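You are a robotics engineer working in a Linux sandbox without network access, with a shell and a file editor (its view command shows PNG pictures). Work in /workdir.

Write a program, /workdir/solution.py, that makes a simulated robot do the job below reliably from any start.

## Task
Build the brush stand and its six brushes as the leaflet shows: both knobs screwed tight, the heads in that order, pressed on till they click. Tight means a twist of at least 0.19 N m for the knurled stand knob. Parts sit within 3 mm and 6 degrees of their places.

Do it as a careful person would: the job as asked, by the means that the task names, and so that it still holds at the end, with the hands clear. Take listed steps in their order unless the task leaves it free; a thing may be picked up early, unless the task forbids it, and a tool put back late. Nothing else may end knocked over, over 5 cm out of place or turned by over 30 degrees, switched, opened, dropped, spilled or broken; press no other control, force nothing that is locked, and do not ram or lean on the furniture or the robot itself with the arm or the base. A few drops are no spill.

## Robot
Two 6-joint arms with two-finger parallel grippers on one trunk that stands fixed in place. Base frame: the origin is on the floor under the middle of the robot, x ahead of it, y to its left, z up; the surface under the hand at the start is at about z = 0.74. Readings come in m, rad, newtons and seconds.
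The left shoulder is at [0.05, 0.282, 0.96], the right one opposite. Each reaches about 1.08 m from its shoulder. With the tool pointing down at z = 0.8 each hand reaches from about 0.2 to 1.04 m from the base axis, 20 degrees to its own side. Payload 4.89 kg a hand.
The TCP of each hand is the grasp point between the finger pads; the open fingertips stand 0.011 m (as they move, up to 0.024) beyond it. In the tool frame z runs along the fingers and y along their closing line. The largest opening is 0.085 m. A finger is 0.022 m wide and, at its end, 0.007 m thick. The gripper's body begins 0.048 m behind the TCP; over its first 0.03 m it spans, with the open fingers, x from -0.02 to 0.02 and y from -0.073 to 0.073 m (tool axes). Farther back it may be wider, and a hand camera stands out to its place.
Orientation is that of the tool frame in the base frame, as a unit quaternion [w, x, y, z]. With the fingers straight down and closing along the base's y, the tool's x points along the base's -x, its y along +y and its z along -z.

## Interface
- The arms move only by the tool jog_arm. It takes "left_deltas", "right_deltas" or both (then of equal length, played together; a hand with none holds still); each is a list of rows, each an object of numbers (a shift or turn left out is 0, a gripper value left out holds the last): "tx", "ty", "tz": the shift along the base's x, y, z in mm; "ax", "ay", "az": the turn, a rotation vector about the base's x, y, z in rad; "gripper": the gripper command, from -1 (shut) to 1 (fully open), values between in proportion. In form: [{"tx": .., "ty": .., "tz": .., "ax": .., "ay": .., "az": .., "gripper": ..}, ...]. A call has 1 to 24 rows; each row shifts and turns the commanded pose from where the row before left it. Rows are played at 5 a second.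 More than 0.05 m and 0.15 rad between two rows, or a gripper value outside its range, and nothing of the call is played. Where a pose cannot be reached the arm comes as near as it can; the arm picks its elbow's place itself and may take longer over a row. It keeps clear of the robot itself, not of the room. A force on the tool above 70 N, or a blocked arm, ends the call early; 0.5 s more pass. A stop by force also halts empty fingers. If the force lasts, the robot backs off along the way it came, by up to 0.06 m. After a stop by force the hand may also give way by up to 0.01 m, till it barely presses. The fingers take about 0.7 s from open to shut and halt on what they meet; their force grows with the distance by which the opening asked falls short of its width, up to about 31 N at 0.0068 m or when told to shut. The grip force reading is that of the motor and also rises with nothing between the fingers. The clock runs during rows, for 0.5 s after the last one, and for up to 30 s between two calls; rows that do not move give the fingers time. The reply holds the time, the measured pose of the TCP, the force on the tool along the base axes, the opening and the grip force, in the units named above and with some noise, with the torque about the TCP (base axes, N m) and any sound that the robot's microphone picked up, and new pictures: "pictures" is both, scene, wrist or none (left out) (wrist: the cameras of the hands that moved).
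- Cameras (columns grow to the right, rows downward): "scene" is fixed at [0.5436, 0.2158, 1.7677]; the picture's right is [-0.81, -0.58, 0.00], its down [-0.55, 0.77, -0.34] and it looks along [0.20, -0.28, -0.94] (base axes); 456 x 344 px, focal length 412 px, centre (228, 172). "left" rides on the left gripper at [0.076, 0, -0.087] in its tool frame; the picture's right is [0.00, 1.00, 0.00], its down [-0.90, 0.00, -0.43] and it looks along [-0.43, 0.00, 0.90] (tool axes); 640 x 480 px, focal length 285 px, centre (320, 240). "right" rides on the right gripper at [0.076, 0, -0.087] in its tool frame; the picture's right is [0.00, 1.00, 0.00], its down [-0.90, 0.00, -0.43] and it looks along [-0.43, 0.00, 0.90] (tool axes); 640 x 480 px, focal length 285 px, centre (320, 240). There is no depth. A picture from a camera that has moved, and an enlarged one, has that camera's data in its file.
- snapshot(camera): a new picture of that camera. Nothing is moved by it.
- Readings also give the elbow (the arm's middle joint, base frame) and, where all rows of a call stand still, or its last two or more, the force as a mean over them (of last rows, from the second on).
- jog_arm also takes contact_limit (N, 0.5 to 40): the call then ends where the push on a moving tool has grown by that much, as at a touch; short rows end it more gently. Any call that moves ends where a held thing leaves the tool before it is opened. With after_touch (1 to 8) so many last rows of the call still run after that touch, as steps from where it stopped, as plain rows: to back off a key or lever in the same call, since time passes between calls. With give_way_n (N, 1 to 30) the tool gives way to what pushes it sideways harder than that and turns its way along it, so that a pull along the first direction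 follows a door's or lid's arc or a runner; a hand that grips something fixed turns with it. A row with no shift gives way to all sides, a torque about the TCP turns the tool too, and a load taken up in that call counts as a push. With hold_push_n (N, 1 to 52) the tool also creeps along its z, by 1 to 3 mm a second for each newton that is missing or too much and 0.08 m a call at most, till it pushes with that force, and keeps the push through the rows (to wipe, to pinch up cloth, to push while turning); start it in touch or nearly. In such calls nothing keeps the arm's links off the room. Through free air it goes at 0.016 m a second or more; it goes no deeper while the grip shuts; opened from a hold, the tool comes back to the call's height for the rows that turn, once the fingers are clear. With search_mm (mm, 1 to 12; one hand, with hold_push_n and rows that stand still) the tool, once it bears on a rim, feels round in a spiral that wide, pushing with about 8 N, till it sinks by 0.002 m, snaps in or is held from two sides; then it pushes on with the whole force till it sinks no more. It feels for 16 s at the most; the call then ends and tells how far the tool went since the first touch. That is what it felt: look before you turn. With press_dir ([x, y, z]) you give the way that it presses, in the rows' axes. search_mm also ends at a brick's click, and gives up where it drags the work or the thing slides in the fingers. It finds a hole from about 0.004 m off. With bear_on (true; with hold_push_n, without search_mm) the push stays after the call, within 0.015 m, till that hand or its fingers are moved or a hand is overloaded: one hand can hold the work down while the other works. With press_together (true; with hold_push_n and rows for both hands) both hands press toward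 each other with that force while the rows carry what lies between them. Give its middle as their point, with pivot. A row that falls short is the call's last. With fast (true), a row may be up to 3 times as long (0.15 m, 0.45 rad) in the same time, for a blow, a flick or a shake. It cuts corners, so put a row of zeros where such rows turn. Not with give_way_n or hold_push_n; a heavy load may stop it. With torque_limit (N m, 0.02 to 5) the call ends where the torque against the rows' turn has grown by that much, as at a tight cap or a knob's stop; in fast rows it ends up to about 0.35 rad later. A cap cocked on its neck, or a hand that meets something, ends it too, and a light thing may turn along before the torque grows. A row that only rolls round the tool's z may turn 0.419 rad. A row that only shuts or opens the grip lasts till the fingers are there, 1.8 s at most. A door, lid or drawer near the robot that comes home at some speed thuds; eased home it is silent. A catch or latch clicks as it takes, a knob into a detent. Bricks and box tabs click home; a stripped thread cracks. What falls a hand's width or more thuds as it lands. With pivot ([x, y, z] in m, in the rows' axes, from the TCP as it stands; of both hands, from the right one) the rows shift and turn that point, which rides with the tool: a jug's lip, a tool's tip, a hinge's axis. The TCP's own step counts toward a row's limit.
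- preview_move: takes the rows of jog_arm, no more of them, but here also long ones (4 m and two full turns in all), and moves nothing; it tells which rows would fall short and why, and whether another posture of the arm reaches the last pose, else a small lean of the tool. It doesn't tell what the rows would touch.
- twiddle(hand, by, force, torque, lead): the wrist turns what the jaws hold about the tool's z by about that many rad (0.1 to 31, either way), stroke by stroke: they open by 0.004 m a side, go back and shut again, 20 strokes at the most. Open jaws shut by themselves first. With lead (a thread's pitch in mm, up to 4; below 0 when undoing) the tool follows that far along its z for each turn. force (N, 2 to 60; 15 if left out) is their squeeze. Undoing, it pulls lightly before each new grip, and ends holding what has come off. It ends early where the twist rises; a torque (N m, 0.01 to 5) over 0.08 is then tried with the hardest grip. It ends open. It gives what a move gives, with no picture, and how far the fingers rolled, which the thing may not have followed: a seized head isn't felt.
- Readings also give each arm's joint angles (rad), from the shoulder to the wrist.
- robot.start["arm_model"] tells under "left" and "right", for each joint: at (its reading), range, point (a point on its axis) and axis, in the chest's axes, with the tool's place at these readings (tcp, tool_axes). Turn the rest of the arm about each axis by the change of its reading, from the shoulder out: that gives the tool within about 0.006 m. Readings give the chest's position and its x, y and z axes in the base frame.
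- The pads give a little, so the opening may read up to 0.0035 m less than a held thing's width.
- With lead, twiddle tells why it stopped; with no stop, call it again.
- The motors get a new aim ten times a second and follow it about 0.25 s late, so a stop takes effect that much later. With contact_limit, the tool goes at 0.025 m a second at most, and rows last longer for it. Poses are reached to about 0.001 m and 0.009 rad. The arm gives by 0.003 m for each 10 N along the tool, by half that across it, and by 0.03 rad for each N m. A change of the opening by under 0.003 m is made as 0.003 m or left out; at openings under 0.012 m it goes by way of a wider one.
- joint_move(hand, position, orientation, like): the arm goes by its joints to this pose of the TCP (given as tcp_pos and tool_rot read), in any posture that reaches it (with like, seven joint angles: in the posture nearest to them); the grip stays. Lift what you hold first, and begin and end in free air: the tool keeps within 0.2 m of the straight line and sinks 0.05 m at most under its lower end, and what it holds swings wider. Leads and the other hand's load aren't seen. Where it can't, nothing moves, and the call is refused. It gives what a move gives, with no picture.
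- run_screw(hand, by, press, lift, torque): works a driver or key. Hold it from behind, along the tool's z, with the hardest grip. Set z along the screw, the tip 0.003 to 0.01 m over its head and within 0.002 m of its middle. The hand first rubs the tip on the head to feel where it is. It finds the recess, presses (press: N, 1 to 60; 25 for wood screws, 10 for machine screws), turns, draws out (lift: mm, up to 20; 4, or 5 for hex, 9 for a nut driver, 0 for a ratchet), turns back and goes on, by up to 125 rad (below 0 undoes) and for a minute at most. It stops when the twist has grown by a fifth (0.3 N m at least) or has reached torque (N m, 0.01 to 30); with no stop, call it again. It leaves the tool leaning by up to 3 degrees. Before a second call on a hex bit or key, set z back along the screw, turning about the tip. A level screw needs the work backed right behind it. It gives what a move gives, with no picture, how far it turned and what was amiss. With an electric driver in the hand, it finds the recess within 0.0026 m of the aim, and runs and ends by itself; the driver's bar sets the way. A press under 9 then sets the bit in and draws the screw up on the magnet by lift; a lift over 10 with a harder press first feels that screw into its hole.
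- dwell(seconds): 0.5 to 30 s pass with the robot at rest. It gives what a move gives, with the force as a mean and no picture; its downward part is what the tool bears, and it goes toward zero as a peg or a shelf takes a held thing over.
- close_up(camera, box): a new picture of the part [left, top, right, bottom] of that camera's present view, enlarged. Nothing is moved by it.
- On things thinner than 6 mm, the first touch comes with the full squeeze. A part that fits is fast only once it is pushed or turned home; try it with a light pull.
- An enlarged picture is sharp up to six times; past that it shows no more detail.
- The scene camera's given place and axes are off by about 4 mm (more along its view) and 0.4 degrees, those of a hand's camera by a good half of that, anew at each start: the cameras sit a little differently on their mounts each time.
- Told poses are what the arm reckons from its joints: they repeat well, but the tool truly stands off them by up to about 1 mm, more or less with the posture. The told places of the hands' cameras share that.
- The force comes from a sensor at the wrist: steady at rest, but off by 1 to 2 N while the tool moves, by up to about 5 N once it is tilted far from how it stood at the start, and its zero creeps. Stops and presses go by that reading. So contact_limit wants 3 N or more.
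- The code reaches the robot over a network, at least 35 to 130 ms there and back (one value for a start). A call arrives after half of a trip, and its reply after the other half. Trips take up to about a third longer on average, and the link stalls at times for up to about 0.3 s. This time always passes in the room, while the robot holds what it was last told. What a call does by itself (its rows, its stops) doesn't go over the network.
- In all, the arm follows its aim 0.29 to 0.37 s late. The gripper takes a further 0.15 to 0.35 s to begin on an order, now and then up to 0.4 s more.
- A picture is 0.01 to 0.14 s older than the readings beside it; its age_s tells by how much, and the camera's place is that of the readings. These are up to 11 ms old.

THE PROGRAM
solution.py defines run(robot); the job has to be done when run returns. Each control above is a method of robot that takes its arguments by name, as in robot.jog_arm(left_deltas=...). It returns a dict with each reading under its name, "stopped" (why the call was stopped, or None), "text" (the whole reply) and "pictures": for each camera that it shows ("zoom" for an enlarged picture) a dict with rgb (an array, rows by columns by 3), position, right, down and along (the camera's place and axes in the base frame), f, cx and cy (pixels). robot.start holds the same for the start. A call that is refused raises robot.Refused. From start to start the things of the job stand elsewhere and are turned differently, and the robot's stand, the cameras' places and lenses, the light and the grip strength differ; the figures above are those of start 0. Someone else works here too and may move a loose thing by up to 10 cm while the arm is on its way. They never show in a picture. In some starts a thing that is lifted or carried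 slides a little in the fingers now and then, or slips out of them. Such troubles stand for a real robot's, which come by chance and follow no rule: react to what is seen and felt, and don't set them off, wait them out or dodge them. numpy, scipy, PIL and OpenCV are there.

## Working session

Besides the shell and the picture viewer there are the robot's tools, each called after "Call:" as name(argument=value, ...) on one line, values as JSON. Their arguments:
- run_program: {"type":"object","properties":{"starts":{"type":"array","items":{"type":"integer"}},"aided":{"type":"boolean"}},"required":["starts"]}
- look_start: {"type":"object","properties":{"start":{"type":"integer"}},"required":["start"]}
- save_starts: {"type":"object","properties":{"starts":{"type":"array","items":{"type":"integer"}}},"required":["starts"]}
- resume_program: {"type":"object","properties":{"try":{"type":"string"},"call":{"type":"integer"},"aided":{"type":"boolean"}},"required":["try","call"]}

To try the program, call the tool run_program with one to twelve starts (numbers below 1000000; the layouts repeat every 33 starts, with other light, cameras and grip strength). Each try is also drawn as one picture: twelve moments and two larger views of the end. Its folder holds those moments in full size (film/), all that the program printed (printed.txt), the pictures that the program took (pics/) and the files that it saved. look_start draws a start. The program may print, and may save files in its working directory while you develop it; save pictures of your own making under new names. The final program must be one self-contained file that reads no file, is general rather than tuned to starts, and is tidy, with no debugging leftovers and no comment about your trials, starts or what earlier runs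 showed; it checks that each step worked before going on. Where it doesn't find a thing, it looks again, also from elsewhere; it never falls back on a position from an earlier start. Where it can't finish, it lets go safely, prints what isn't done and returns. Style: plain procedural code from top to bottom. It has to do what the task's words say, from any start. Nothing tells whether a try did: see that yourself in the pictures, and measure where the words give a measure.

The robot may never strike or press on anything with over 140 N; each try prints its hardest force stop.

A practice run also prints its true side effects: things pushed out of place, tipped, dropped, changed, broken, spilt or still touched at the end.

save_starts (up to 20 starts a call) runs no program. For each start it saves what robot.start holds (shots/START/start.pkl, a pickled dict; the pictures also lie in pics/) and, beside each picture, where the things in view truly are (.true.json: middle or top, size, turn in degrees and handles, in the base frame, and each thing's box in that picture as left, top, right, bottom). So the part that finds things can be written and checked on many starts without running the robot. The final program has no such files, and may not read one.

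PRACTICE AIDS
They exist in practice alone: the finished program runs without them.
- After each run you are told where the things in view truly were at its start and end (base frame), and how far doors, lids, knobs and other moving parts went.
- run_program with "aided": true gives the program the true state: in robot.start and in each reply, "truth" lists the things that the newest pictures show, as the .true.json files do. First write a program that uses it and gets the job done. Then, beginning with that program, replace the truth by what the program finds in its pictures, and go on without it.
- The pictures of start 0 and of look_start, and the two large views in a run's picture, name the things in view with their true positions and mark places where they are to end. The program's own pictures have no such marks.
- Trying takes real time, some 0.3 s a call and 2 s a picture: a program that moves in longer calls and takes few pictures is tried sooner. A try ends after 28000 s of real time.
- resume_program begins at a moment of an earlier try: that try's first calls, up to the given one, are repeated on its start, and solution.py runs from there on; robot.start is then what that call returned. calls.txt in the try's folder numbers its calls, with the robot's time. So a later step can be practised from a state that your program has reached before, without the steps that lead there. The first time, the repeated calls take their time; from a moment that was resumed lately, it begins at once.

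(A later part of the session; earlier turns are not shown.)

```bash
cd /workdir && cat src/3_move.py
```

```text
# ---------------------------------------------------------------- Moving

ROBOT = {"clicked": False, "upset": False, "vain searches": 0}
STAND = {hand: np.eye(4) for hand in SIDE}
MOUNT = {hand: np.eye(4) for hand in SIDE}
WHITE = {hand: np.full(3, 180, np.float32) for hand in SIDE}
EYES = {hand: hand for hand in SIDE}
PARTS = []
HELD = {}


class Setback(Exception):
    """A step went wrong in a way that a new attempt may get round."""


def call(control, **arguments):
    try:
        reply = getattr(ROBOT["controls"], control)(**arguments)
    except ROBOT["controls"].Refused as refusal:
        raise Setback(f"{control} was refused: {refusal}")
    if "left_tcp_pos" in reply:
        ROBOT["reply"] = reply
        ROBOT["clicked"] |= "snap" in reply["text"]
    return reply


def tool(hand):
    w, x, y, z = ROBOT["reply"][hand + "_tool_rot"]
    told = pose_of(1000 * np.array(ROBOT["reply"][hand + "_tcp_pos"]), Rotation.from_quat([x, y, z, w]).as_matrix())
    return inverse(STAND[hand]) @ told


def opening(hand):
    return 1000 * ROBOT["reply"][hand + "_opening"]


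def downward_push(hand):
    return ROBOT["reply"][hand + "_wrist_force"][2]


def other(hand):
    return "left" if hand == "right" else "right"


def home(hand):
    return inverse(STAND[hand]) @ pose_of(np.multiply(PARKED, (1, SIDE[hand], 1)), np.diag([-1, 1, -1]))


def posture(hand, pose):
    """For a tool pose: the reach to spare, the wrist's roll, and the places of the three wrist joints."""
    base = moved(inverse(STAND[hand]), np.multiply(ARM_BASE, (1, SIDE[hand], 1)))
    along = pose[:3, 2]
    wrist = pose[:3, 3] - TOOL * along
    out = wrist - base
    bearing = np.arctan2(out[1], out[0]) + SIDE[hand] * np.arcsin(min(ARM_OFFSET / np.hypot(*out[:2]), 1))
    across = np.array([-np.sin(bearing), np.cos(bearing), 0])
    back = unit(np.cross(across, along))
    forearm_end = wrist + WRIST * back + SIDE[hand] * ARM_OFFSET * across
    roll = np.arctan2(np.cross(back, pose[:3, 0]) @ along, back @ pose[:3, 0])
    spare = UPPER_ARM + FOREARM - np.linalg.norm(forearm_end - base)
    return spare, roll, np.array([wrist, wrist + WRIST * back, forearm_end])


def reach(hand, pose):
    """The reach to spare at a pose; below zero where the arm cannot take it, or the other, parked, is in its way."""
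    spare, roll, joints = posture(hand, pose)
    gaps = np.vstack([joints, pose[:3, 3]]) - home(other(hand))[:3, 3]
    gaps[:, 2] = np.minimum(gaps[:, 2], 0)
    return min(spare, 100 * (MOST_ROLL - abs(roll)), 380 - spare, np.linalg.norm(gaps, axis=1).min() - 200)


def drawn_in(hand, pose):
    """The pose, drawn toward the arm's base if it is out of reach."""
    inward = unit((moved(inverse(STAND[hand]), np.multiply(ARM_BASE, (1, SIDE[hand], 1))) - pose[:3, 3]) * (1, 1, 0))
    while posture(hand, pose)[0] < 4:
        pose = shifted(pose, 2 * inward)
    return pose


def course(hand, start, goal):
    """Poses, a row apart, along a straight way on which the wrist's roll stays within its range. A loaded hand goes slower."""
    rolls = posture(hand, start)[1], posture(hand, goal)[1]
    distance = np.linalg.norm(goal[:3, 3] - start[:3, 3])
    swing = np.arccos(np.clip(start[:3, 2] @ goal[:3, 2], -1, 1))
    count = int(max(distance / (26 if hand in HELD else 45), (np.hypot(swing, rolls[1] - rolls[0]) + distance / 900) / 0.13)) + 1
    poses = []
    for share in np.arange(1, count) / count:
        along = unit(start[:3, 2] * (1 - share) + goal[:3, 2] * share)
        side = unit(np.cross(along, start[:3, 0]))
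        pose = pose_of(start[:3, 3] * (1 - share) + goal[:3, 3] * share, np.column_stack([np.cross(side, along), side, along]))
        roll = rolls[0] * (1 - share) + rolls[1] * share - posture(hand, pose)[1]
        poses.append(drawn_in(hand, pose @ motion([0, 0, 0, 0, 0, roll])))
    return poses + [goal]


def row(hand, shift=(0, 0, 0), rotation=(0, 0, 0)):
    numbers = [*STAND[hand][:3, :3] @ shift, *STAND[hand][:3, :3] @ rotation]
    return dict(zip(("tx", "ty", "tz", "ax", "ay", "az"), map(float, numbers)))


def jaws(width):
    return {"gripper": float(np.clip(width / 42.5 - 1, -1, 1))}


def play(hand, rows, **options):
    for first in range(0, len(rows), 24):
        reply = call("jog_arm", **{hand + "_deltas": rows[first:first + 24]}, **options)
        if reply["stopped"]:
            break
    return reply


def rows_through(hand, poses):
    rows = []
    for start, goal in zip([tool(hand)] + poses, poses):
        shift = goal[:3, 3] - start[:3, 3]
        rotation = Rotation.from_matrix(goal[:3, :3] @ start[:3, :3].T).as_rotvec()
        count = int(max(np.linalg.norm(shift) / 49, np.linalg.norm(rotation) / 0.148)) + 1
        rows += [row(hand, shift / count, rotation / count) for _ in range(count)]
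    return rows


def missing(hand, pose):
    return np.linalg.norm(pose[:3, 3] - tool(hand)[:3, 3])


def follow(hand, poses, width=None):
    """Moves through the poses in free air, opening to a width on the way, and comes to rest. An arm that has given
    way to a force starts from elsewhere than it reads, so what is missing at the end is gently made up."""
    rows = rows_through(hand, poses)
    if width is not None:
        rows[len(rows) // 2] |= jaws(width)
    stopped = play(hand, rows + [row(hand)] * 2)["stopped"]
    if stopped:
        raise Setback(f"the {hand} hand was stopped: {stopped}")
    if missing(hand, poses[-1]) > 2.5:
        call("dwell", seconds=0.7)
    if missing(hand, poses[-1]) > 2.5:
        play(hand, rows_through(hand, poses[-1:]), contact_limit=8)
    if missing(hand, poses[-1]) > 9:
        raise Setback(f"the {hand} hand did not get where it was sent")


def slide(hand, shift):
    play(hand, [row(hand, shift)])


def feel(hand, shift, force=5, step=4):
    """Moves until the push on the tool has grown by that force, and tells whether it did."""
    count = int(np.linalg.norm(shift) / step) + 1
    return bool(play(hand, [row(hand, np.divide(shift, count))] * count, contact_limit=force)["stopped"])


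def press(hand, force):
    play(hand, [row(hand)] * 4, hold_push_n=force, press_dir=[0, 0, -1])


def set_jaws(hand, width):
    play(hand, [jaws(width)])


# ---------------------------------------------------------------- Keeping clear

@functools.cache
def beads(kind):
    """A part as a string of balls: their middles and radii."""
    if kind == "rail":
        return np.linspace((0, -160, -10), (0, 160, -10), 28), np.full(28, 18.5)
    corners = SHAPES[kind]["corners"]
    heights, rings = np.unique(corners[:, 2], return_inverse=True)
    radii = np.zeros(len(heights))
    np.maximum.at(radii, rings, np.hypot(corners[:, 0], corners[:, 1]))
    stops = np.linspace(0, heights[-1], int(heights[-1] / 5) + 1)
    return stops[:, None] * Z, np.interp(stops, heights, radii)


def obstacles(parts):
    """The fixtures, the leaning leaflet and the parts, each as boxes that stand on the table."""
    boxes = FIXTURES + [(0, 0, 2000, 2000, 0, TABLE)]
    foot = max([LEAFLET_FOOT] + [moved(part["pose"], SHAPES[part["kind"]]["corners"])[:, 0].max() for part in PARTS
                                 if part["pose"][0, 3] > 100 and abs(part["pose"][1, 3]) < LEAFLET_HALF_WIDTH + 40])
    slope = [0, 5, 10, 20, 30, 45, 60, 80, 100, 130, 160, 200]
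    boxes += [(foot + 200 + near, 0, 200, LEAFLET_HALF_WIDTH, 0, TABLE + 1.2 * far) for near, far in zip(slope, slope[1:])]
    for part in parts:
        middles, radii = beads(part["kind"])
        middles = moved(part["pose"], middles)
        tops = middles[:, 2] + radii * (1 if part["kind"] == "rail" else np.hypot(*part["pose"][:2, 2]))
        boxes += [(*middle[:2], 0, 0, radius, top) for middle, radius, top in zip(middles, radii, tops)]
    return np.array(boxes, float)


def distances(points, boxes):
    """Level distances from each point to each box."""
    gaps = np.maximum(abs(points[:, None, :2] - boxes[:, :2]) - boxes[:, 2:4], 0)
    return np.hypot(gaps[..., 0], gaps[..., 1]) - boxes[:, 4]


def headroom(points, boxes, margin):
    """How far the points may sink before one meets a box that is within the margin to its side."""
    points = points[points[:, 2] <= max(boxes[:, 5].max() + 40, points[:, 2].min())]
    low, high = points.min(axis=0), points.max(axis=0)
    near = np.all(abs((low + high)[:2] / 2 - boxes[:, :2]) < (high - low)[:2] / 2 + boxes[:, 2:4] + boxes[:, 4:5] + np.max(margin), axis=1)
    heights = points[:, 2:] - boxes[near, 5]
    return np.where(distances(points, boxes[near]) <= np.reshape(margin, (-1, 1, 1)), heights, 999).min(axis=(1, 2))


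def ground(point):
    boxes = np.array([BASE_BOX, MAT_BOX])
    return max([TABLE, *boxes[distances(point[None], boxes)[0] <= 0, 5]])


@functools.cache
def hand_points(width):
    """Points on the hand's skin, in tool axes; all but the pads are given 3 mm more."""
    points = []
    for low, high in gripper_boxes(width):
        spacing, more = (5.5, 0) if high[2] > 0 else (13, 3)
        counts = np.ceil((high - low) / spacing).astype(int)
        cells = np.array([cell for cell in np.ndindex(*counts + 1) if 0 in cell or any(counts == cell)])
        points.append(low - more + cells / counts * (high - low + 2 * more))
    return np.vstack(points)


def body_points(hand, pose, width, load=np.zeros((0, 3))):
    """Points on the hand, on its load and under the wrist's joints, at a tool pose."""
    under = posture(hand, pose)[2][:, None] + UNDER_JOINT
    return np.vstack([moved(pose, hand_points(round(width))), moved(pose, load), *under])


def travel(hand, goal, width=None, load=np.zeros((0, 3)), lowest=-999):
    """Goes up, across and down to the goal, no higher than the things on the way ask for."""
    start, boxes = tool(hand), obstacles(PARTS)
    widest = max(opening(hand), width or 0)
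    level = max(lowest, min(start[2, 3], goal[2, 3]))
    for _ in range(6):
        ends = [drawn_in(hand, shifted(pose, max(level - pose[2, 3], 0) * Z)) for pose in (start, goal)]
        across = course(hand, *ends)
        halves = [shifted(a, (b[:3, 3] - a[:3, 3]) * share) for a, b in zip(ends[:1] + across, across) for share in (0.33, 0.67)]
        room = min(headroom(body_points(hand, pose, widest, load), boxes, 12)[0] for pose in across[:-1] + halves)
        if room > 10:
            break
        level += 14 - room
    legs = [course(hand, start, ends[0]), across, course(hand, ends[1], goal)]
    raised = [ends[0][2, 3] > start[2, 3] + 1, True, ends[1][2, 3] > goal[2, 3] + 1]
    poses = [pose for leg, needed in zip(legs, raised) if needed for pose in leg + 2 * leg[-1:]]
    follow(hand, poses[:-3] + [goal], width)


def park(hand):
    if missing(hand, home(hand)) > 20:
        travel(hand, home(hand), 85, lowest=min(home(hand)[2, 3], tool(hand)[2, 3] + 60))


def make_room(hand):
    park(other(hand))
```

```bash
cd /workdir && cat src/4_find.py
```

```text
# ---------------------------------------------------------------- Finding the stand and the parts

def develop(picture):
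    """Balances a picture's colours and places its camera by what is known of that hand now."""
    hand = picture["hand"]
    rgb = picture["raw"] / WHITE[hand]
    picture.update(rgb=rgb, hsv=cv2.cvtColor(cv2.GaussianBlur(rgb, (0, 0), 0.8), cv2.COLOR_RGB2HSV), maps={},
                   camera=inverse(STAND[hand]) @ picture["told"] @ MOUNT[hand],
                   screens=[(pose_of(CAMERA_PLACE, CAMERA_AXES) @ MOUNT[hand], gripper_boxes(picture["opening"])[:9])])
    return picture


def photograph(hand, spot=None, span=None):
    """A picture by the hand's camera: all of its view, or enlarged to a span of mm round a spot."""
    if spot is None:
        shot = call("snapshot", camera=hand)["pictures"][hand]
    else:
        point = moved(inverse(tool(hand) @ pose_of(CAMERA_PLACE, CAMERA_AXES) @ MOUNT[hand]), spot)
        size = np.array([640, 480]) * np.clip(span * 285 / max(point[2], 50) / 480, 1 / 6, 1)
        corner = np.clip(project({"f": 285, "centre": (320, 240)}, point) - size / 2, 0, (640, 480) - size)
        shot = call("close_up", camera=hand, box=[*map(float, corner), *map(float, corner + size)])["pictures"]["zoom"]
    axes = Rotation.from_matrix(np.column_stack([shot["right"], shot["down"], shot["along"]])).as_matrix()
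    return develop({"hand": hand, "raw": np.asarray(shot["rgb"], np.float32), "f": shot["f"], "opening": opening(hand),
                    "holding": hand in HELD, "centre": np.array([shot["cx"], shot["cy"]]), "told": pose_of(1000 * np.array(shot["position"]), axes)})


def viewing(spot, heading, tilt, distance):
    """The tool pose from which the camera sees the spot at that distance, clear of the fingers."""
    axes = pointing(heading, tilt)
    sight = axes @ CAMERA_AXES @ unit(np.array([0, -0.1, 1]))
    return pose_of(np.subtract(spot, distance * sight + axes @ CAMERA_PLACE), axes)


def look_from(hand, spot, heading, tilt, distance):
    pose = drawn_in(hand, viewing(spot, heading, tilt, distance))
    room = headroom(body_points(hand, pose, 85), obstacles(PARTS), 15)[0]
    travel(hand, drawn_in(hand, shifted(pose, max(20 - room, 0) * Z)), 85)


def base_in(picture):
    """Where the row of dark holes in the marble lies in a picture, and how well it shows."""
    xs, ys = np.arange(600, 1000.0), np.arange(-450, 450.0)
    cells = np.stack([*np.meshgrid(xs, ys, indexing="ij"), np.full((len(xs), len(ys)), 740 - TABLE)], axis=-1)
    points = moved(inverse(picture["told"]), cells)
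    grey = sample(picture["rgb"].mean(axis=2), project(picture, points)) * in_view(picture, points.reshape(-1, 3)).reshape(cells.shape[:2])
    spot = cv2.blur(grey, (5, 5))
    around = np.sort([np.roll(spot, step, axis) for step in (-14, 14) for axis in (0, 1)], axis=0)[0]
    dark = np.clip((around - spot) / np.percentile(grey, 90), 0, 0.3)
    best = 0, None
    for yaw in range(-12, 13):
        holes = np.rint([turn(Z, yaw) @ (y * Y) for y in HANDLE_HOLES + POST_HOLES]).astype(int)
        score = np.mean([np.roll(dark, -hole[:2], (0, 1)) for hole in holes], axis=0) / 0.3
        if score.max() > best[0]:
            best = score.max(), pose_of(cells[np.unravel_index(score.argmax(), score.shape)], turn(Z, yaw))
    return best


def find_base():
    for (x, y), hand in itertools.product(((700, 80), (760, 200), (660, -20)), sorted(set(EYES.values()))):
        make_room(hand)
        follow(hand, course(hand, tool(hand), pose_of((x, SIDE[hand] * y, 1040), pointing(0, 0))))
        score, pose = base_in(photograph(hand))
        if score > 0.6:
            STAND.update(left=pose, right=pose)
            PARTS[:] = [{"kind": kind, "pose": pose_of(place), "score": 1, "built": False} for kind, place in RACKED]
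            return hand
    raise Setback("the marble base was not found")


def calibrate(hand):
    """Measures, from the base's holes seen from several sides, where the stand is and how the camera sits."""
    side, pictures = SIDE[hand], []
    make_room(hand)
    for x, y, heading, tilt in CALIBRATION_VIEWS:
        look_from(hand, (x, side * y, 0), side * heading, tilt, 200)
        pictures.append(photograph(hand, (x, side * y, 0), 200))
    marble = np.array([(x, y, 0) for x in (-28, -16, 16, 28) for y in range(-140, 140, 5)])
    shades = []
    for picture in pictures:
        points = moved(inverse(picture["camera"]), marble)
        shades.append(sample(picture["raw"], project(picture, points))[in_view(picture, points)])
    WHITE[hand] = np.percentile(np.vstack(shades), 70, axis=0).astype(np.float32)
    pictures = [develop(picture) for picture in pictures]

    def stand(x):
        return STAND[hand] @ motion([*x[6:9], 0, 0, x[9]])

    x = fit_edges("base", pictures, lambda x, picture: inverse(picture["told"] @ motion(x)) @ stand(x),
                  [2.5, 2.5, 4, 0.005, 0.005, 0.005, 5, 5, 3, 0.02], 9, np.zeros(10))
    STAND[hand], MOUNT[hand] = stand(x), motion(x)
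    return np.median([contrast(develop(picture), "base", np.eye(4))[0] for picture in pictures]) > 0.3


def loose(*kinds):
    return [part for part in PARTS if not part["built"] and (part["kind"] in kinds or not kinds)]


def others(part):
    return [known for known in PARTS if known is not part]


def forget(part):
    PARTS[:] = others(part)


def place_of(part):
    return middle(part["kind"], part["pose"])


def apart(part, another):
    return np.linalg.norm(place_of(part) - place_of(another))


def centre(part):
    return moved(part["pose"], SHAPES[part["kind"]]["corners"][:, 2].max() / 2 * Z)


def picture_of(hand, part):
    return photograph(hand, centre(part), SHAPES[part["kind"]]["size"] + 50)


def plain(part):
    """Whether a part shows well enough to be believed. On the stand there is little to mistake it for."""
    needed = {"knob": 0.7, "handle": 0.65, "rail": 0.35}.get(part["kind"], 0.5)
    return part["score"] > (min(needed, 0.42) if part["score"] and np.all(abs(centre(part) - (0, 0, 80)) < (6, 165, 70)) else needed)


def accounted_for(picture, place):
    """Whether the line of sight to a place passes through a part that is well known."""
    eye = picture["camera"][:3, 3]
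    for part in PARTS:
        middles, radii = beads(part["kind"])
        misses = np.linalg.norm(np.cross(moved(part["pose"], middles) - eye, unit(place - eye)), axis=1)
        if part["score"] > 0.8 and part["kind"] != "rail" and np.any(misses < radii + 2):
            return True
    return False


def scan(hand, kinds):
    """Notes the parts of these kinds, all of one first colour, that the camera sees from where it is."""
    shape, wide = SHAPES[kinds[0]], photograph(hand)
    for place in patches(wide, shape["colours"][0]):
        if not accounted_for(wide, place):
            picture = photograph(hand, place, max(135, 1.6 * shape["size"]))
            place = min(patches(picture, shape["colours"][0]) or [place], key=lambda near: np.linalg.norm(near - place))
            part = max((recognise(picture, kind, place) for kind in kinds), key=lambda part: part["score"])
            if plain(part):
                same = [known for known in PARTS if apart(part, known) < 14 or known["kind"] == part["kind"]
                        and (apart(part, known) < 22 or part["kind"] in HEADS + ["rail"])]
                if all(part["score"] > known["score"] and not known["built"] for known in same):
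                    for known in same:
                        forget(known)
                    PARTS.append(part | {"built": False})


def survey(hand, kinds, enough, swing=0):
    """Looks over the hand's side of the work area, until enough is found."""
    side, looking = SIDE[hand], EYES[hand]
    for x, y, heading, tilt in SURVEY_VIEWS:
        if not enough():
            heading, tilt = (heading, tilt) if looking == hand else (45, 25)
            make_room(looking)
            look_from(looking, (x, side * y, MAT), side * heading + swing, tilt, 350)
            scan(looking, kinds)


def nearer_hand(spot):
    return "left" if moved(STAND["left"], spot)[1] > 0 else "right"


def search(kind, last_seen):
    """Looks for a part round where it was last seen, then all over the work area, twice. After a search in vain, the
    next one looks from other sides."""
    kinds = HEADS + ["knob"] if SHAPES[kind]["colours"][0] == "gold" else [kind]
    hand, known, swing = nearer_hand(last_seen), len(loose(kind)), -35 * ROBOT["vain searches"]

    def found():
        return len(loose(kind)) > known or ROBOT["vain searches"] > 2

    for heading in (0, 70, -70):
        if not found():
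            make_room(EYES[hand])
            look_from(EYES[hand], (*last_seen[:2], MAT), heading + swing, 5, 320)
            scan(EYES[hand], kinds)
    for more, looking in itertools.product((0, 50), (hand, other(hand))):
        survey(looking, kinds, found, swing + more)
    ROBOT["vain searches"] = 0 if loose(kind) else ROBOT["vain searches"] + 1
    if not loose(kind):
        raise Setback(f"no {kind} was found")


def viewpoints(hand, part):
    """The two tool poses, well apart, from which the hand's camera best sees a part."""
    spot, all_boxes, in_the_way = centre(part), obstacles(PARTS), obstacles(others(part))
    marks, views = moved(part["pose"], beads(part["kind"])[0][::2]), []
    stands = [*itertools.product((-10, 10, 30), (190, 250, 320)), (30, 420), (42, 420)]
    for heading, (tilt, distance) in itertools.product(range(-150, 151, 30), stands):
        pose = viewing(spot, heading, tilt, distance)
        if reach(hand, pose) > 5 and headroom(body_points(hand, pose, 85), all_boxes, 12)[0] > 20:
            eye = moved(pose, CAMERA_PLACE)
            hidden = np.mean([headroom(np.linspace(mark, eye, 30)[1:], in_the_way, 2)[0] < 0 for mark in marks])
            ray = unit(spot - eye)
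            along = abs(ray @ part["pose"][:3, 2])
            slant = max(0.6 - along, 0) if part["kind"] in ("knob", "rail") else max(along - 0.7, 0)
            views.append((6 * hidden + 6 * slant + distance / 120 + abs(heading) / 150, ray, pose))
    pairs = [(a[0] + b[0] + 12 * max(a[1] @ b[1] - 0.75, 0), a[2], b[2]) for a, b in itertools.combinations(views, 2)]
    if not pairs:
        raise Setback(f"the {hand} hand cannot get a look at the {part['kind']}")
    return sorted(min(pairs, key=lambda pair: pair[0])[1:], key=lambda pose: np.linalg.norm(pose[:3] - tool(hand)[:3]))


def levelled(kind, pose):
    """A round part's pose with its y level. One that all but stands on the ground is taken to stand straight, and a
    ferrule that seems a little sunk into the ground to lie on it."""
    along = pose[:3, 2]
    if kind in ("post", "rail"):
        return pose
    spot, heading, lean = middle(kind, pose), *np.degrees([np.arctan2(along[1], along[0]), np.arccos(np.clip(along[2], -1, 1))])
    sunk = ground(spot) - moved(pose, SHAPES[kind]["pieces"][0][1])[:, 2].min()
    if kind == "knob" and abs(along[2]) > 0.99:
        heading, lean = 0, 180 * (along[2] < 0)
        if abs(spot[2] - 9 - ground(spot)) < 2:
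            spot[2] = ground(spot) + 9
    elif kind != "handle" and 0 < sunk < 2.5:
        spot[2] += sunk
    return resting(kind, spot, leaning(heading, lean))


def inspect(hand, part):
    """Measures a part for a hand, and its loose neighbours, from two sides; tells whether it is there."""
    kind, looking, pictures = part["kind"], EYES[hand], []
    make_room(looking)
    for pose in viewpoints(looking, part):
        travel(looking, pose, 85)
        pictures.append(picture_of(looking, part))
    for near in loose("knob", *HEADS):
        if near is not part and apart(near, part) < 60:
            pose, score = refine(near["kind"], near["pose"], pictures, LYING_SPREAD, span=14)
            if score > 0.75:
                near["pose"] = levelled(near["kind"], pose)
    if part["built"] or kind == "rail" or kind in ("post", "handle") and part["pose"][2, 2] > 0.9:
        fits = [refine(kind, part["pose"], pictures, [2, 2, 2, 0.02, 0.02, 0.03])]
    else:
        guesses = [part] + [recognise(picture, kind, place_of(part)) for picture in pictures]
        fits = [refine(kind, guess["pose"], pictures, LYING_SPREAD, span=14) for guess in guesses if "pose" in guess]
    pose, part["score"] = by_steel_end(kind, *max(fits, key=lambda fit: fit[1]), pictures)
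    if kind == "knob" and not part["built"] and sum(hole_on_top(picture, pose) for picture in pictures) > 0:
        pose = end_for_end(kind, pose)
    if plain(part):
        part.update(pose=levelled(kind, pose), measured=hand)
        # No two parts are in one place: such a one was noted twice.
        PARTS[:] = [known for known in PARTS if known is part or known["built"] or apart(known, part) > 12]
    return plain(part)
```

```bash
cd /workdir && cat src/5_plan.py
```

```text
# ---------------------------------------------------------------- Planning grips

@functools.cache
def spins(kind):
    """The turns about its axis after which a part is the same."""
    return [pose_of(axes=turn(Z, angle)) for angle in range(0, 360, {"post": 90, "rail": 180}.get(kind, 10))]


def clear(hand, pose, width, boxes, margin=1.5):
    return headroom(body_points(hand, pose, width), boxes, margin)[0] > 1.1


def reachable(hand, pose, lift):
    return min(reach(hand, pose), reach(hand, shifted(pose, lift * Z)))


def awkwardness(hand, pose):
    """A cost for a tool pose: it grows with the turn and tilt of the closing line, as the reach runs out, and for a
    hand that cannot see."""
    blind = 3 * (EYES[hand] != hand)
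    return np.arccos(np.clip(pose[1, 1], -1, 1)) / 4 + 4 * abs(pose[2, 1]) + 10 / (max(reach(hand, pose), 0) + 10) + blind


@functools.cache
def crossings(kind, for_fitting):
    """Tool poses in a part's frame that have the fingers either side of it and the TCP level with its axis, each
    with a cost and the width between the fingers. Any that holds it will do for shifting a part."""
    (tilts, heights), held, size = GRIPS[kind], SHAPES[kind]["width"], SHAPES[kind]["corners"][:, 2].max()
    middles, radii = beads(kind)
    stations = [(height, held) for height in heights]
    if not for_fitting and kind == "knob":
        tilts, stations = (45, 135, 0, 30, 55, 125, 150, 15, 165, 90, 180), [(9, held)]
    elif not for_fitting and kind in HEADS:
        tilts = (80, 65, 95, 50, 110, 125)
        stations = [(height, 2 * radii[abs(middles[:, 2] - height) < 11].max())
                    for height in (5, 0, -4, 12, middles[radii[7:].argmax() + 7, 2])]
    elif not for_fitting and kind != "rail":
        tilts, stations = (80, 65, 95, 50, 110, 125), [(size / 2, held), (size / 4, held)]
    ways = [(0.3 * first + 0.4 * second, pose_of(height * Z, pointing(90 * (kind == "rail"), tilt)), width)
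            for first, tilt in enumerate(tilts) for second, (height, width) in enumerate(stations)]
    if not for_fitting and kind == "knob":
        # Held toward the near end, it can be tipped by a quarter turn without the pads meeting the ground.
        ways = [(cost, shifted(pose, -5 * np.sign(round(pose[2, 2], 2)) * Z), width) for cost, pose, width in ways]
        ways += [(cost + 1, shifted(pose, aside * X), width) for cost, pose, width in ways for aside in (4, -4) if abs(pose[2, 2]) > 0.9]
    if not for_fitting and size < 72 and kind != "rail":
        # Beside a wall it may only be had by its two ends, off centre or askew.
        offsets = [(0, 0), (5, 0), (-5, 0)] + list(itertools.product((0, 3, -3), (11, -11))) * (kind in HEADS)
        ways += [(3 + abs(aside) / 5 + abs(skew) / 6, pose_of((0, aside, size / 2), np.column_stack([Y, Z, X]) @ turn(Z, skew)), size)
                 for aside, skew in offsets]
    flips = [pose_of(axes=turn(Z, angle)) for angle in ((0,) if for_fitting else (0, 180))]
    return [(cost, spin @ pose @ flip, width) for cost, pose, width in ways for spin in spins(kind) for flip in flips]


def grips(hand, part, boxes, for_fitting, margin=1.5):
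    """Yields ways to take a part without touching the boxes, best first."""
    kind, options = part["kind"], []
    for cost, crossing, held in crossings(kind, for_fitting):
        pose = part["pose"] @ crossing
        if pose[2, 2] < -0.4 and abs(pose[2, 1]) < 0.6 and reach(hand, pose) > -15:
            options.append((cost + awkwardness(hand, pose), pose, held))
    depths = (8, 6.5, 5.5, 4.5, 3.5)
    if for_fitting and kind != "rail" and part["pose"][2, 2] > 0.9:
        depths = (13, 10, 8) if kind == "knob" else (16, 12)
    elif kind in ("post", "handle"):
        depths += (2, 0.5, -1, -2.5, -4)
    elif kind in HEADS:
        depths += (2.5, 1.5)
    for cost, crossing, held in sorted(options, key=lambda option: option[0]):
        # A slanting pad reaches past the part's axis with its corner.
        slant = abs(crossing[:3, :3].T @ part["pose"][:3, 2])
        lengthwise = slant[1] > 0.9
        poses = [shifted(crossing, (depth - fingertip(held)) * crossing[:3, 2]) for depth in depths
                 if depth > 3 or lengthwise or depth * slant[0] + 11 * slant[2] > 4.5]
        poses = [pose for pose in poses if reachable(hand, pose, 45) > 3]
        if not poses or not clear(hand, poses[-1], held, boxes, margin):
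            continue
        around = boxes if lengthwise else np.vstack([boxes, obstacles([part])])
        for pose, width in itertools.product(poses, held + np.array([14, 9, 3 + 2 * margin, 22])):
            if width < 85 and clear(hand, pose, width, around, margin) and clear(hand, pose, held, boxes, margin):
                yield {"hand": hand, "cost": cost, "grip": inverse(pose) @ part["pose"], "held": held, "width": width}
                break


def placing(kind, way, target, boxes):
    """The best of the target's like poses in which a part so held can be set, and its cost; None if none."""
    hand, options = way["hand"], []
    for spin in spins(kind):
        pose = target @ spin @ inverse(way["grip"])
        if pose[2, 2] < -0.2 and reachable(hand, pose, 75 if kind == "handle" else 35) > 3:
            options.append((awkwardness(hand, pose), target @ spin, pose))
    for cost, like, pose in sorted(options, key=lambda option: option[0])[:9]:
        if all(clear(hand, pose, way["held"] + more, boxes, 1) for more in (4, 10)):
            return like, cost
    return None


def plan_fitting(part, target, hands):
    """The best way to take a part straight to its target; None if there is none."""
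    boxes, ways = obstacles(others(part)), []
    for hand in hands:
        for way in itertools.islice(grips(hand, part, boxes, True), 12):
            placed = placing(part["kind"], way, target, boxes)
            if placed:
                ways.append(way | {"cost": way["cost"] + placed[1]})
                break
    return min(ways, key=lambda way: way["cost"], default=None)


def free_places(part, upright):
    """Yields poses, nearest first, in which a part could rest on the mat's open front, within both hands' reach."""
    kind, boxes = part["kind"], obstacles(PARTS)
    boxes, (middles, radii) = boxes[boxes[:, 5] > MAT], beads(kind)
    if upright:
        height, choices = SHAPES[kind]["middle"], [np.eye(3)]
    else:
        height = attitudes(kind)[0][0]
        choices = [leaning(heading, 85 if kind in HEADS else 90) for heading in (0, 45, -45, 90, -90, 180)]
    spots = [np.array([x, y - STAND["left"][1, 3], MAT + height]) for x in (-165, -150, -80) for y in range(-210, 211, 15)]
    for room, spot in itertools.product((18, 9), sorted(spots, key=lambda spot: abs(spot[1] - part["pose"][1, 3]) / 3 + spot[0])):
        for pose in (resting(kind, spot, axes) for axes in choices):
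            places = moved(pose, middles)
            if np.min(distances(places, boxes) - radii[:, None]) > room and np.all(distances(places, np.array([MAT_BOX]))[:, 0] <= 0) \
                    and places[:, 0].min() > -185:
                yield pose


def rests(part):
    """The lots of free places to try for a part, best first: a knob is stood up if it can be."""
    ways = {"knob": (True, False), "rail": (True,)}.get(part["kind"], (False,))
    return [list(itertools.islice(free_places(part, upright), 12)) for upright in ways]


def setting_down(part, way, places, above=1):
    """The first of the places on which a part so held can be set, from so many mm above; None if none."""
    boxes = obstacles(others(part))
    for place in places:
        placed = placing(part["kind"], way, shifted(place, above * Z), boxes)
        if placed:
            return placed[0]
    return None


def plan_shifting(part, hands):
    """The best way to move a part to a free place; None if there is none."""
    boxes, lots = obstacles(others(part)), rests(part)
    for margin, above in ((1.5, 1), (0.5, 1), (0.5, 9)):
        ways = [way for hand in hands for way in itertools.islice(grips(hand, part, boxes, False, margin), 30)]
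        for places, way in itertools.product(lots, sorted(ways, key=lambda way: way["cost"])):
            place = setting_down(part, way, places, above)
            if place is not None:
                return way | {"place": place}
    return None


def can_be_taken(part, parts):
    return any(next(grips(hand, part, obstacles(parts), False), None) for hand in SIDE)


def pushers(part, direction, distance):
    """Yields the hands and tool poses from which shut fingers can push a part that far."""
    middles, radii = beads(part["kind"])
    places, boxes = moved(part["pose"], middles), obstacles(others(part))
    spot = np.average(places, axis=0, weights=radii ** 2)
    behind = spot - (np.max((spot - places) @ direction + radii) + 17) * direction
    heading = np.degrees(np.arctan2(direction[1], direction[0]))
    leans = [(0, 0), (12, 0), (25, 0), (0, 30), (0, -30), (-15, 40), (-15, -40)]
    for (outward, sideways), aside, roll in itertools.product(leans, (0, 6, -6), (0, 180, 90, -90)):
        axes = turn(Y, -outward) @ turn(X, sideways) @ pointing(heading + roll, 0)
        tip = behind + aside * np.cross(Z, direction)
        tip[2] = max(ground(tip), ground(spot)) + 3 + 11 * abs(axes[2, 0]) + 6.5 * abs(axes[2, 1])
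        path = [pose_of(tip - fingertip(0) * axes[:, 2] + step * direction, axes) for step in np.linspace(0, distance + 6, 9)]
        hands = [hand for hand in SIDE if tip[2] < spot[2] + 0.7 * radii.max() and all(reachable(hand, step, 45) > 3 for step in path[::8])]
        for hand in hands:
            if all(clear(hand, step, 0, boxes) for step in path):
                yield hand, path[0]


def plan_pushing(part):
    """A way to push a part from where it cannot be taken to where it can, or else toward the stand's nearer end, as
    (hand, tool pose, shift); None if there is none."""
    middles, radii = beads(part["kind"])
    places, walls, level = moved(part["pose"], middles), obstacles(others(part)), ground(centre(part))
    walls = walls[walls[:, 5] > level + 2]
    gaps = np.min(distances(places, walls) - radii[:, None], axis=0)
    directions = [turn(Z, heading) @ X for heading in range(0, 360, 15)]
    directions.sort(key=lambda direction: -abs(direction @ part["pose"][:3, 2]))
    outward = None
    for distance in (25, 45, 70, 100):
        feasible = []
        for direction in directions:
            path = [places + step * direction for step in np.linspace(5, distance, 8)]
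            free = all(np.all(np.min(distances(step, walls) - radii[:, None], axis=0) > np.minimum(gaps, 2) - 1.5) for step in path)
            inside = np.all(distances(path[-1], np.array([WORK_AREA])) <= 0) and path[-1][:, 0].min() > -215
            even = ground(centre(part) + (distance + 15) * direction) == level
            pusher = free and inside and even and next(pushers(part, direction, distance), None)
            if pusher and can_be_taken(part | {"pose": shifted(part["pose"], (distance - 6) * direction)}, others(part)):
                return *pusher, distance * direction
            if pusher:
                feasible.append(direction)
                if direction[1] * np.sign(centre(part)[1]) > 0.9 and abs(centre(part)[1]) < 190:
                    outward = *pusher, distance * direction
        directions = feasible
    return outward
```

```bash
cd /workdir && cat src/6_handle.py
```

```text
# ---------------------------------------------------------------- Taking and setting down

def measure(hand, part):
    """Has the hand measure a loose part; one that is no longer there is looked for."""
    if part.get("measured") != hand and not inspect(hand, part):
        forget(part)
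        search(part["kind"], place_of(part))
        raise Setback(f"the {part['kind']} was not where it had been")


def prepare(part, plan):
    """The way to take a part that plan(hands) finds, once the hand that takes it has measured it; None if none."""
    way = plan(SIDE)
    first = way["hand"] if way else nearer_hand(place_of(part))
    for hand in (first, other(first)):
        if hand == first or plan([hand]):
            measure(hand, part)
            way = plan([hand])
            if way:
                return way
    return None


def held_pose(way):
    return tool(way["hand"]) @ way["grip"]


def check_hold(way):
    if not -6 < opening(way["hand"]) - way["held"] < 4:
        raise Setback(f"the {way['hand']} hand does not hold the {way['part']['kind']}")


def doubt(part, trouble):
    """Gives up the attempt over what a picture suggests, unless the same doubt has twice come to nothing."""
    part["doubts"] = part.get("doubts", []) + [trouble]
    if part["doubts"].count(trouble) <= 2:
        raise Setback(f"the {part['kind']} {trouble}")


def last_look(hand, part):
    """Sees, from just above, whether a part still lies as it was measured."""
    pose, score = refine(part["kind"], part["pose"], [picture_of(hand, part)], [1.5, 1.5, 0.05, 0.002, 0.002, 0.03])
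    drift = np.linalg.norm(pose[:3, 3] - part["pose"][:3, 3])
    if score < 0.55 * part["score"] or drift > 4:
        doubt(part, "seems to have moved")
    elif drift > 1.2 and part["kind"] in HEADS + ["knob"]:
        part["pose"] = pose


def grasp(part, way):
    """Closes the fingers on a part."""
    hand, kind, part["measured"] = way["hand"], part["kind"], None
    make_room(hand)
    travel(hand, shifted(part["pose"] @ inverse(way["grip"]), 45 * Z), way["width"])
    if EYES[hand] == hand:
        last_look(hand, part)
    goal = part["pose"] @ inverse(way["grip"])
    follow(hand, [shifted(goal, 45 * Z)])
    if feel(hand, goal[:3, 3] - tool(hand)[:3, 3]):
        if tool(hand)[2, 3] > goal[2, 3] + 2.5:
            raise Setback(f"the fingers met something on their way to the {kind}")
        slide(hand, Z)
    set_jaws(hand, 0)
    # The pads centre and square the part, but leave it as it lay within their own plane.
    landing = inverse(tool(hand)) @ goal
    way.update(part=part, grip=motion([landing[0, 3], 0, landing[2, 3], 0, landing[0, 2], 0]) @ way["grip"])
    check_hold(way)
    forget(part)
    HELD[hand] = way


def between_pads(hand, spot):
    """A frame at a spot with its y along the hand's closing line and its x level: a held part slips in its x and z."""
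    closing = tool(hand)[:3, 1]
    ahead = unit(np.cross(closing, Z))
    return pose_of(spot, np.column_stack([ahead, closing, np.cross(ahead, closing)]))


def note_slip(way, pose):
    """Notes that the held part is seen at a pose; the pads still hold it midway between them."""
    grip = inverse(tool(way["hand"])) @ pose
    way["grip"] = shifted(grip, (way["grip"] - grip)[1, 3] * Y)


def look_at_grip(way):
    """Sees whether the part has slid down in the fingers, or the rail swung, and notes how it sits now. Tells whether
    it seems to sit as before."""
    hand, kind, before = way["hand"], way["part"]["kind"], held_pose(way)
    check_hold(way)
    if EYES[hand] != hand:
        return True
    picture = picture_of(hand, {"kind": kind, "pose": before})
    slip = max(np.arange(-3, 20.0), key=lambda slip: contrast(picture, kind, shifted(before, -slip * Z))[0] - 0.002 * abs(slip))
    pivot = between_pads(hand, moved(tool(hand), fingertip(way["held"]) * Z))
    spread = [0.05, 0.3, 1.5, 0.002, 0.02 if kind == "rail" else 0.001, 0.002]
    pose, score = refine(kind, shifted(before, -slip * Z), [picture], spread, pivot, 3.5)
    rise = (moved(pose, SHAPES[kind]["corners"]) - moved(before, SHAPES[kind]["corners"]))[:, 2]
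    changed = rise.min() < -1.8 or rise.max() > 5
    if score < 0.25 and kind not in ("post", "handle"):
        doubt(way["part"], "does not seem to sit well in the fingers")
    if score >= 0.25 and changed:
        note_slip(way, pose)
    return score >= 0.25 and not changed


def look_from_side(way):
    """Lifts an upright part above its neighbours for the other hand's camera, which sees how it has slid and swung."""
    hand, kind, looking = way["hand"], way["part"]["kind"], other(way["hand"])
    level = max(moved(part["pose"], SHAPES[part["kind"]]["corners"])[:, 2].max() for part in PARTS) - 15
    follow(hand, [drawn_in(hand, shifted(tool(hand), max(level - held_pose(way)[2, 3], 15) * Z))])
    pose, across = held_pose(way), tool(hand)[:3, 1] * SIDE[hand] * np.sign(tool(hand)[1, 1])
    spot = middle(kind, pose)
    look_from(looking, spot, np.degrees(np.arctan2(across[1], across[0])) + 25 * SIDE[looking], 30, 290)
    picture = photograph(looking, spot, SHAPES[kind]["size"] + 70) | {"holding": True}
    picture["screens"].append((inverse(tool(hand)) @ picture["camera"], gripper_boxes(way["held"]) + [[-1.5], [1.5]]))
    park(looking)
    check_hold(way)
    # A handle's foot does not show against the rail, so its height is left to the holding hand's camera.
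    drop = 0.1 if kind == "handle" and EYES[hand] == hand else 8
    for span in (20, 6):
        spread = [8, 0.1, drop, 0.002, span / 100, 0.002]
        pose, score = refine(kind, pose, [picture], spread, between_pads(hand, middle(kind, pose)), span)
    if score < 0.4:
        doubt(way["part"], "cannot be made out in the fingers")
    else:
        note_slip(way, pose)


def take(part, way):
    grasp(part, way)
    follow(way["hand"], [shifted(tool(way["hand"]), 45 * Z)])
    look_at_grip(way)


def carry(way, pose):
    """Brings the held part to a pose in free air."""
    kind = way["part"]["kind"]
    middles, radii = beads(kind)
    load = np.vstack([middles + side * radii[:, None] for side in (X, -X, Y, -Y)])
    make_room(way["hand"])
    travel(way["hand"], pose @ inverse(way["grip"]), load=moved(way["grip"], load))
    check_hold(way)


def aim(way, pose):
    """Brings the held part to a pose as exactly as the arm can. A swing of the wrist lets it land anew."""
    hand = way["hand"]
    follow(hand, [pose @ inverse(way["grip"])])
    for _ in range(6):
        if way["part"]["kind"] != "rail" or abs(held_pose(way)[:3, 1] @ pose[:3, 0]) < 0.002:
            break
        goal = pose @ inverse(way["grip"])
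        follow(hand, [pose_of(goal[:3, 3], turn(Z, 2.5) @ goal[:3, :3]), goal])
    miss = (pose[:3, 3] - held_pose(way)[:3, 3]) * (1, 1, 0)
    if np.linalg.norm(miss) > 0.5:
        slide(hand, miss)


def hops(pitch):
    """Level offsets in widening rings, with the middle again before each ring."""
    rings = [(0, 2), (1, 6), (0, 1), (1.9, 10)]
    return [radius * pitch * turn(Z, 360 * k / count) @ X for radius, count in rings for k in range(count)]


def as_held(way, target):
    """The target's like pose that suits the way in which the part is held."""
    placed = placing(way["part"]["kind"], way, target, obstacles(PARTS))
    if not placed:
        raise Setback(f"the {way['part']['kind']} cannot be brought to its place as it is held")
    return placed[0]


def lower_in(way, pose, entry, caught):
    """Lowers the held part toward a pose, into or onto what takes it. That begins at the entry's height, and the part
    is in once it is lower than caught. Where it meets a rim, it is lifted a little, looked at and tried beside."""
    hand, kind, level, rim = way["hand"], way["part"]["kind"], entry + 8, entry
    seen_from_side = kind not in ("rail", "knob") and EYES[other(hand)] != hand
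    carry(way, shifted(pose, (entry + 20 - pose[2, 3]) * Z))
    for hop in hops(1.1 if kind == "rail" else 1.5):
        through_rail = kind == "handle" and level < entry - 25
        if not through_rail and (not look_at_grip(way) or not hop.any()) and seen_from_side:
            look_from_side(way)
            pose, level = as_held(way, pose), entry + 8
            aim(way, shifted(pose, (entry + 16 - pose[2, 3]) * Z))
        trial = shifted(pose, hop + (level - pose[2, 3]) * Z)
        if through_rail:
            # Its foot is swung about the rail's hole.
            trial = trial @ motion([0, 0, 0, *np.cross(hop, Z) @ pose[:3, :3] / (RAIL_TOP - 4 - level)])
        aim(way, trial)
        feel(hand, (pose[2, 3] - 3 - level) * Z, 5, 3 if kind == "handle" else 2)
        press(hand, 6 if kind in ("rail", "knob") else 10)
        check_hold(way)
        reached = held_pose(way)[2, 3]
        if reached < caught + rim - entry or kind in HEADS and ROBOT["clicked"]:
            return
        if kind in HEADS + ["knob"]:
            # It sinks so little that a slide in the fingers would hide that, so the rim is taken as it is felt.
            rim = max(rim, reached)
        level = reached + 6
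        slide(hand, 9 * Z)
    raise Setback(f"the {kind} did not go in")


def ease(hand):
    """Takes back a downward push, by about as much as the arm has given way to it."""
    if downward_push(hand) > 2:
        slide(hand, min(0.4 * downward_push(hand), 9) * Z)


def let_go(way, height=None):
    """Opens the fingers, draws them back and notes where the part is left: at that height, if it is known."""
    hand, part, pose = way["hand"], way["part"], held_pose(way)
    if height is not None:
        pose[2, 3] = height
    part.update(pose=levelled(part["kind"], pose), measured=None)
    del HELD[hand]
    PARTS.append(part)
    if part["kind"] != "knob":
        ease(hand)
    set_jaws(hand, way["held"] + 10)
    back = -tool(hand)[:3, 2] if pose[2, 2] > 0.9 else Z
    follow(hand, [shifted(tool(hand), 40 * back)])


def set_down(way, pose):
    """Puts the held part down at a pose: on the ground, or in a rack."""
    rim = headroom(pose[None, :3, 3], obstacles([]), 0)[0]
    if rim < -5:
        lower_in(way, pose, pose[2, 3] - rim, pose[2, 3] + 5)
    else:
        carry(way, shifted(pose, 20 * Z))
        feel(way["hand"], -22 * Z, 4, 2)
    let_go(way)


def put_aside(way):
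    """Puts down a part that could not be fitted: a loose one on a free place if there is one, else where it was.
    If that fails twice, it is lowered onto whatever is under it."""
    part, way["failures"] = way["part"], way.get("failures", 0) + 1
    if way["failures"] > 2:
        feel(way["hand"], (TABLE - tool(way["hand"])[2, 3]) * Z, 4)
        let_go(way)
    else:
        places = [setting_down(part, way, places) for places in rests(part) if part["kind"] in HEADS + ["knob"]]
        set_down(way, next((place for place in places if place is not None), part["pose"]))


def push(part, hand, pose, shift):
    """Pushes a part along the ground with the shut fingers."""
    make_room(hand)
    travel(hand, shifted(pose, 45 * Z), 0)
    part["measured"] = None
    if not feel(hand, pose[:3, 3] - tool(hand)[:3, 3]):
        feel(hand, shift + 6 * unit(shift), 7)
        part["pose"] = shifted(part["pose"], (tool(hand)[:3, 3] - pose[:3, 3] - 6 * unit(shift)) * (1, 1, 0))
        slide(hand, -4 * unit(shift))
    follow(hand, [shifted(tool(hand), 45 * Z)])


def shift(part):
    """Moves a part to a free place if a hand can take it, and tells whether it did."""
    way = prepare(part, lambda hands: plan_shifting(part, hands))
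    if way:
        take(part, way)
        set_down(way, way["place"])
    return bool(way)


def get_at(part):
    """Does one thing toward having a part where a hand can take it as it should: shifts it, or a neighbour that is
    in the way, or else pushes one of them. Tells whether there was anything to do."""
    near = sorted((known for known in loose("knob", *HEADS) if known is not part and apart(known, part) < 80),
                  key=lambda known: apart(known, part))
    if shift(part):
        return True
    if can_be_taken(part, [known for known in others(part) if not any(known is one for one in near)]):
        if any(shift(neighbour) for neighbour in near):
            return True
    for candidate in [part] + near:
        plan = not can_be_taken(candidate, others(candidate)) and plan_pushing(candidate)
        if plan:
            push(candidate, *plan)
            return True
    return any(shift(neighbour) for neighbour in near)


def recover():
    """Brings both hands back to free air, empty. A part that has left the fingers is noted where it was last held."""
    for hand in SIDE:
        way = HELD.get(hand)
        if way and opening(hand) > 6:
            feel(hand, max(FITS[way["part"]["kind"]][0] + 10 - held_pose(way)[2, 3], 10) * Z, 15)
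        if way and opening(hand) > 6:
            put_aside(way)
        elif way:
            del HELD[hand]
            PARTS.append(way["part"] | {"pose": held_pose(way), "measured": None})
        elif tool(hand)[2, 3] < 130:
            set_jaws(hand, opening(hand) + 6)
            feel(hand, 45 * Z, 10)
    ROBOT["upset"] = False


def persist(attempts, step, *arguments):
    """Repeats a step until it tells that it is done; tells whether it did."""
    for _ in range(attempts):
        try:
            if ROBOT["upset"]:
                recover()
            if step(*arguments):
                return True
        except (Setback, ValueError, cv2.error) as setback:
            ROBOT["upset"] = True
            print(f"Setback: {setback}")
    return False
```

```bash
cd /workdir && cat src/7_build.py
```

```text
# ---------------------------------------------------------------- Building

def nip(way, torque):
    """Gives the knob a short stroke with the full grip; tells whether the twist rose to that torque."""
    hand, start = way["hand"], tool(way["hand"])
    set_jaws(hand, 0)
    rose = play(hand, [row(hand, rotation=-0.1 * Z)] * 6, torque_limit=torque)["stopped"]
    set_jaws(hand, way["held"] + 10)
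    follow(hand, [start])
    return bool(rose)


def screw_tight(way):
    """Runs the held knob down its thread and tightens it; tells whether the twist rose as it should."""
    hand, slid = way["hand"], way["grip"][2, 3] - fingertip(way["held"]) - 5
    if slid > 3:
        set_jaws(hand, way["held"] + 10)
        slide(hand, -slid * Z)
    for _ in range(6):
        reason = call("twiddle", hand=hand, by=31, torque=TIGHT, lead=THREAD_PITCH)["stopped"] or ""
        if "nothing" in reason:
            return False
        if nip(way, TIGHT_ENOUGH) or "rose to the torque" in reason:
            nip(way, TIGHTEST)
            return True
    return False


def bear_down(hand, depth):
    """Presses in short steps until a click is heard, the push is firm or the tool has sunk that deep."""
    lowest = tool(hand)[2, 3] - depth
    for _ in range(16):
        if not ROBOT["clicked"] and downward_push(hand) < 32 and tool(hand)[2, 3] > lowest:
            slide(hand, -2 * Z)


def click_on(way):
    """Presses the held head down until it clicks, taking a new grip if the fingers slide on it."""
    hand, start = way["hand"], tool(way["hand"])
    for attempt in range(2):
        if attempt and not ROBOT["clicked"]:
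            set_jaws(hand, way["held"] + 10)
            follow(hand, [start])
            set_jaws(hand, 0)
        bear_down(hand, held_pose(way)[2, 3] - HEAD_SEAT + 3)
    return ROBOT["clicked"]


def press_home(hand, part):
    """Presses a head that sits straight on its spigot, but would not click, from above with the shut fingers."""
    top = moved(part["pose"], SHAPES[part["kind"]]["size"] * Z)
    make_room(hand)
    travel(hand, pose_of(top + (fingertip(0) + 12) * Z, pointing(0, 0)), 0)
    if feel(hand, -22 * Z, 4, 2):
        bear_down(hand, 8)
    follow(hand, [shifted(tool(hand), 30 * Z)])


def square_up(hand, part):
    """Squares a head that sits askew on its spigot: the fingers grip its ferrule and press."""
    axes, held = pointing(0, 61), SHAPES[part["kind"]]["width"]
    pose = pose_of(part["pose"][:3, 3] + 2 * Z + (8 - fingertip(held)) * axes[:, 2], axes)
    make_room(hand)
    travel(hand, shifted(pose, -40 * axes[:, 2]), held + 12)
    follow(hand, [pose])
    set_jaws(hand, 0)
    slide(hand, -6 * Z)
    bear_down(hand, 6)
    ease(hand)
    set_jaws(hand, held + 10)
    follow(hand, [shifted(pose, -40 * axes[:, 2])])


def in_place(part, target, high=2, aside=2.8, lean=4.5):
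    off = part["pose"][:3, 3] - target[:3, 3]
    return np.hypot(*off[:2]) < aside and -2 < off[2] < high and part["pose"][2, 2] > np.cos(np.radians(lean))


def sighted(hand, kind, target):
    """The target, moved to where the hand's camera finds the studs or the spigot that take the part."""
    under = "handle" if kind in HEADS else "post"
    holders = [part for part in PARTS if part["built"] and part["kind"] == under
               and (kind == "rail" or abs(part["pose"][1, 3] - target[1, 3]) < 10)]
    if kind == "knob":
        holders = [{"kind": "stud", "pose": target, "built": True, "score": 1}]
    if kind in ("post", "handle") or not all([inspect(hand, holder) for holder in holders]):
        return target
    tops = np.array([moved(holder["pose"], SHAPES[holder["kind"]]["size"] * Z) for holder in holders])
    swing = np.degrees(np.arctan2(tops[-1, 0] - tops[0, 0], tops[0, 1] - tops[-1, 1])) if kind == "rail" else 0
    return pose_of((*tops.mean(axis=0)[:2], target[2, 3]), turn(Z, swing))


def put_on(part, way, target):
    """Brings a part to its place, makes it fast and lets go of it. A knob that already sits there is only made fast."""
    kind = part["kind"]
    if kind == "knob" and in_place(part, target, 9):
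        grasp(part, way)
    else:
        seat = sighted(way["hand"], kind, target)
        take(part, way)
        lower_in(way, as_held(way, seat), *FITS[kind])
    try:
        part["built"] = screw_tight(way) if kind == "knob" else click_on(way) if kind in HEADS else True
    finally:
        let_go(way, target[2, 3])


def fit(kind, target):
    """One attempt at fitting a part of that kind; tells whether it is in its place."""
    spot, hand = target[:3, 3], nearer_hand(target[:3, 3])
    there = [part for part in PARTS if part["built"] and part["kind"] == kind and np.linalg.norm(part["pose"][:3, 3] - spot) < 20]
    if not there and not loose(kind):
        search(kind, spot)
    part = min(there or loose(kind), key=lambda part: np.linalg.norm((place_of(part) - spot) * (3, 1, 0) + 300 * X)
               - 999 * in_place(part, target, 12))
    if kind in HEADS and plain(part) and in_place(part, target, 9, 5, 20):
        (press_home if in_place(part, target, 9, 5, 4) and not ROBOT["clicked"] else square_up)(hand, part)
        part["built"] = ROBOT["clicked"]
    elif not there:
        ROBOT["clicked"] = False
        way = prepare(part, lambda hands: plan_fitting(part, target, hands))
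        if not way and not get_at(part):
            part["measured"] = None
            raise Setback(f"the {kind} cannot be got at")
        if not way:
            return False
        hand = way["hand"]
        put_on(part, way, target)
    if not ((inspect(hand, part) or inspect(other(hand), part)) and part["built"] and in_place(part, target)):
        part.update(built=False, measured=None)
        raise Setback(f"the {kind} does not sit as it should")
    return True


def steps():
    """The leaflet's steps as (kind, place). The handles go in from the end that is farthest from their rack."""
    jobs = [("post", y, HOLE_FLOOR) for y in POST_HOLES] + [("rail", 0, RAIL_SEAT)] + [("knob", y, RAIL_TOP) for y in POST_HOLES[::-1]]
    jobs += [("handle", y, HOLE_FLOOR) for y in HANDLE_HOLES[::-1]] + [(kind, y, HEAD_SEAT) for kind, y in zip(HEADS, HANDLE_HOLES)]
    return [(kind, pose_of((0, y, z))) for kind, y, z in jobs]


def shut_in(part):
    """Whether the growing stand would rise in front of a part, or put it out of the hands' reach in another way."""
    x, y, _ = centre(part)
    stand = [{"kind": kind, "pose": pose} for kind, pose in steps() if part["kind"] in HEADS or kind in ("post", "rail")]
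    return x > 0 and abs(y) < 190 or not can_be_taken(part, stand)


def clear_ahead():
    """Moves one of the parts that the stand would shut in; tells whether no more can be done."""
    for part in filter(shut_in, loose("knob", *HEADS)):
        measure(nearer_hand(place_of(part)), part)
        if shut_in(part) and get_at(part):
            return False
    return True


def get_to_know():
    """Finds the stand and the loose parts. A hand whose camera is dazzled is guided by the other's."""
    for hand in SIDE:
        if np.median(photograph(hand)["raw"]) > 250:
            EYES[hand] = other(hand)
    first = find_base()
    for hand in (first, other(first)):
        STAND[hand] = STAND[first]
        if EYES[hand] == hand and not (calibrate(hand) or calibrate(hand)):
            raise Setback(f"the {hand} camera cannot make out the base")
        survey(hand, HEADS + ["knob"], lambda: False)
    return True


def stand_clear():
    for hand in SIDE:
        park(hand)
    return True


def run(robot):
    ROBOT.update(controls=robot, reply=robot.start)
    left_to_do = steps()
    ready = persist(2, get_to_know)
    while ready and left_to_do:
        kind, target = left_to_do[0]
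        if kind in ("post", "handle") and not any(part["built"] and part["kind"] == kind for part in PARTS):
            persist(8, clear_ahead)
        ready = persist(10, fit, kind, target)
        if ready:
            left_to_do.pop(0)
    persist(5, stand_clear)
    if left_to_do:
        print("Stopped. Not done: " + ", ".join(kind for kind, _ in left_to_do))
```

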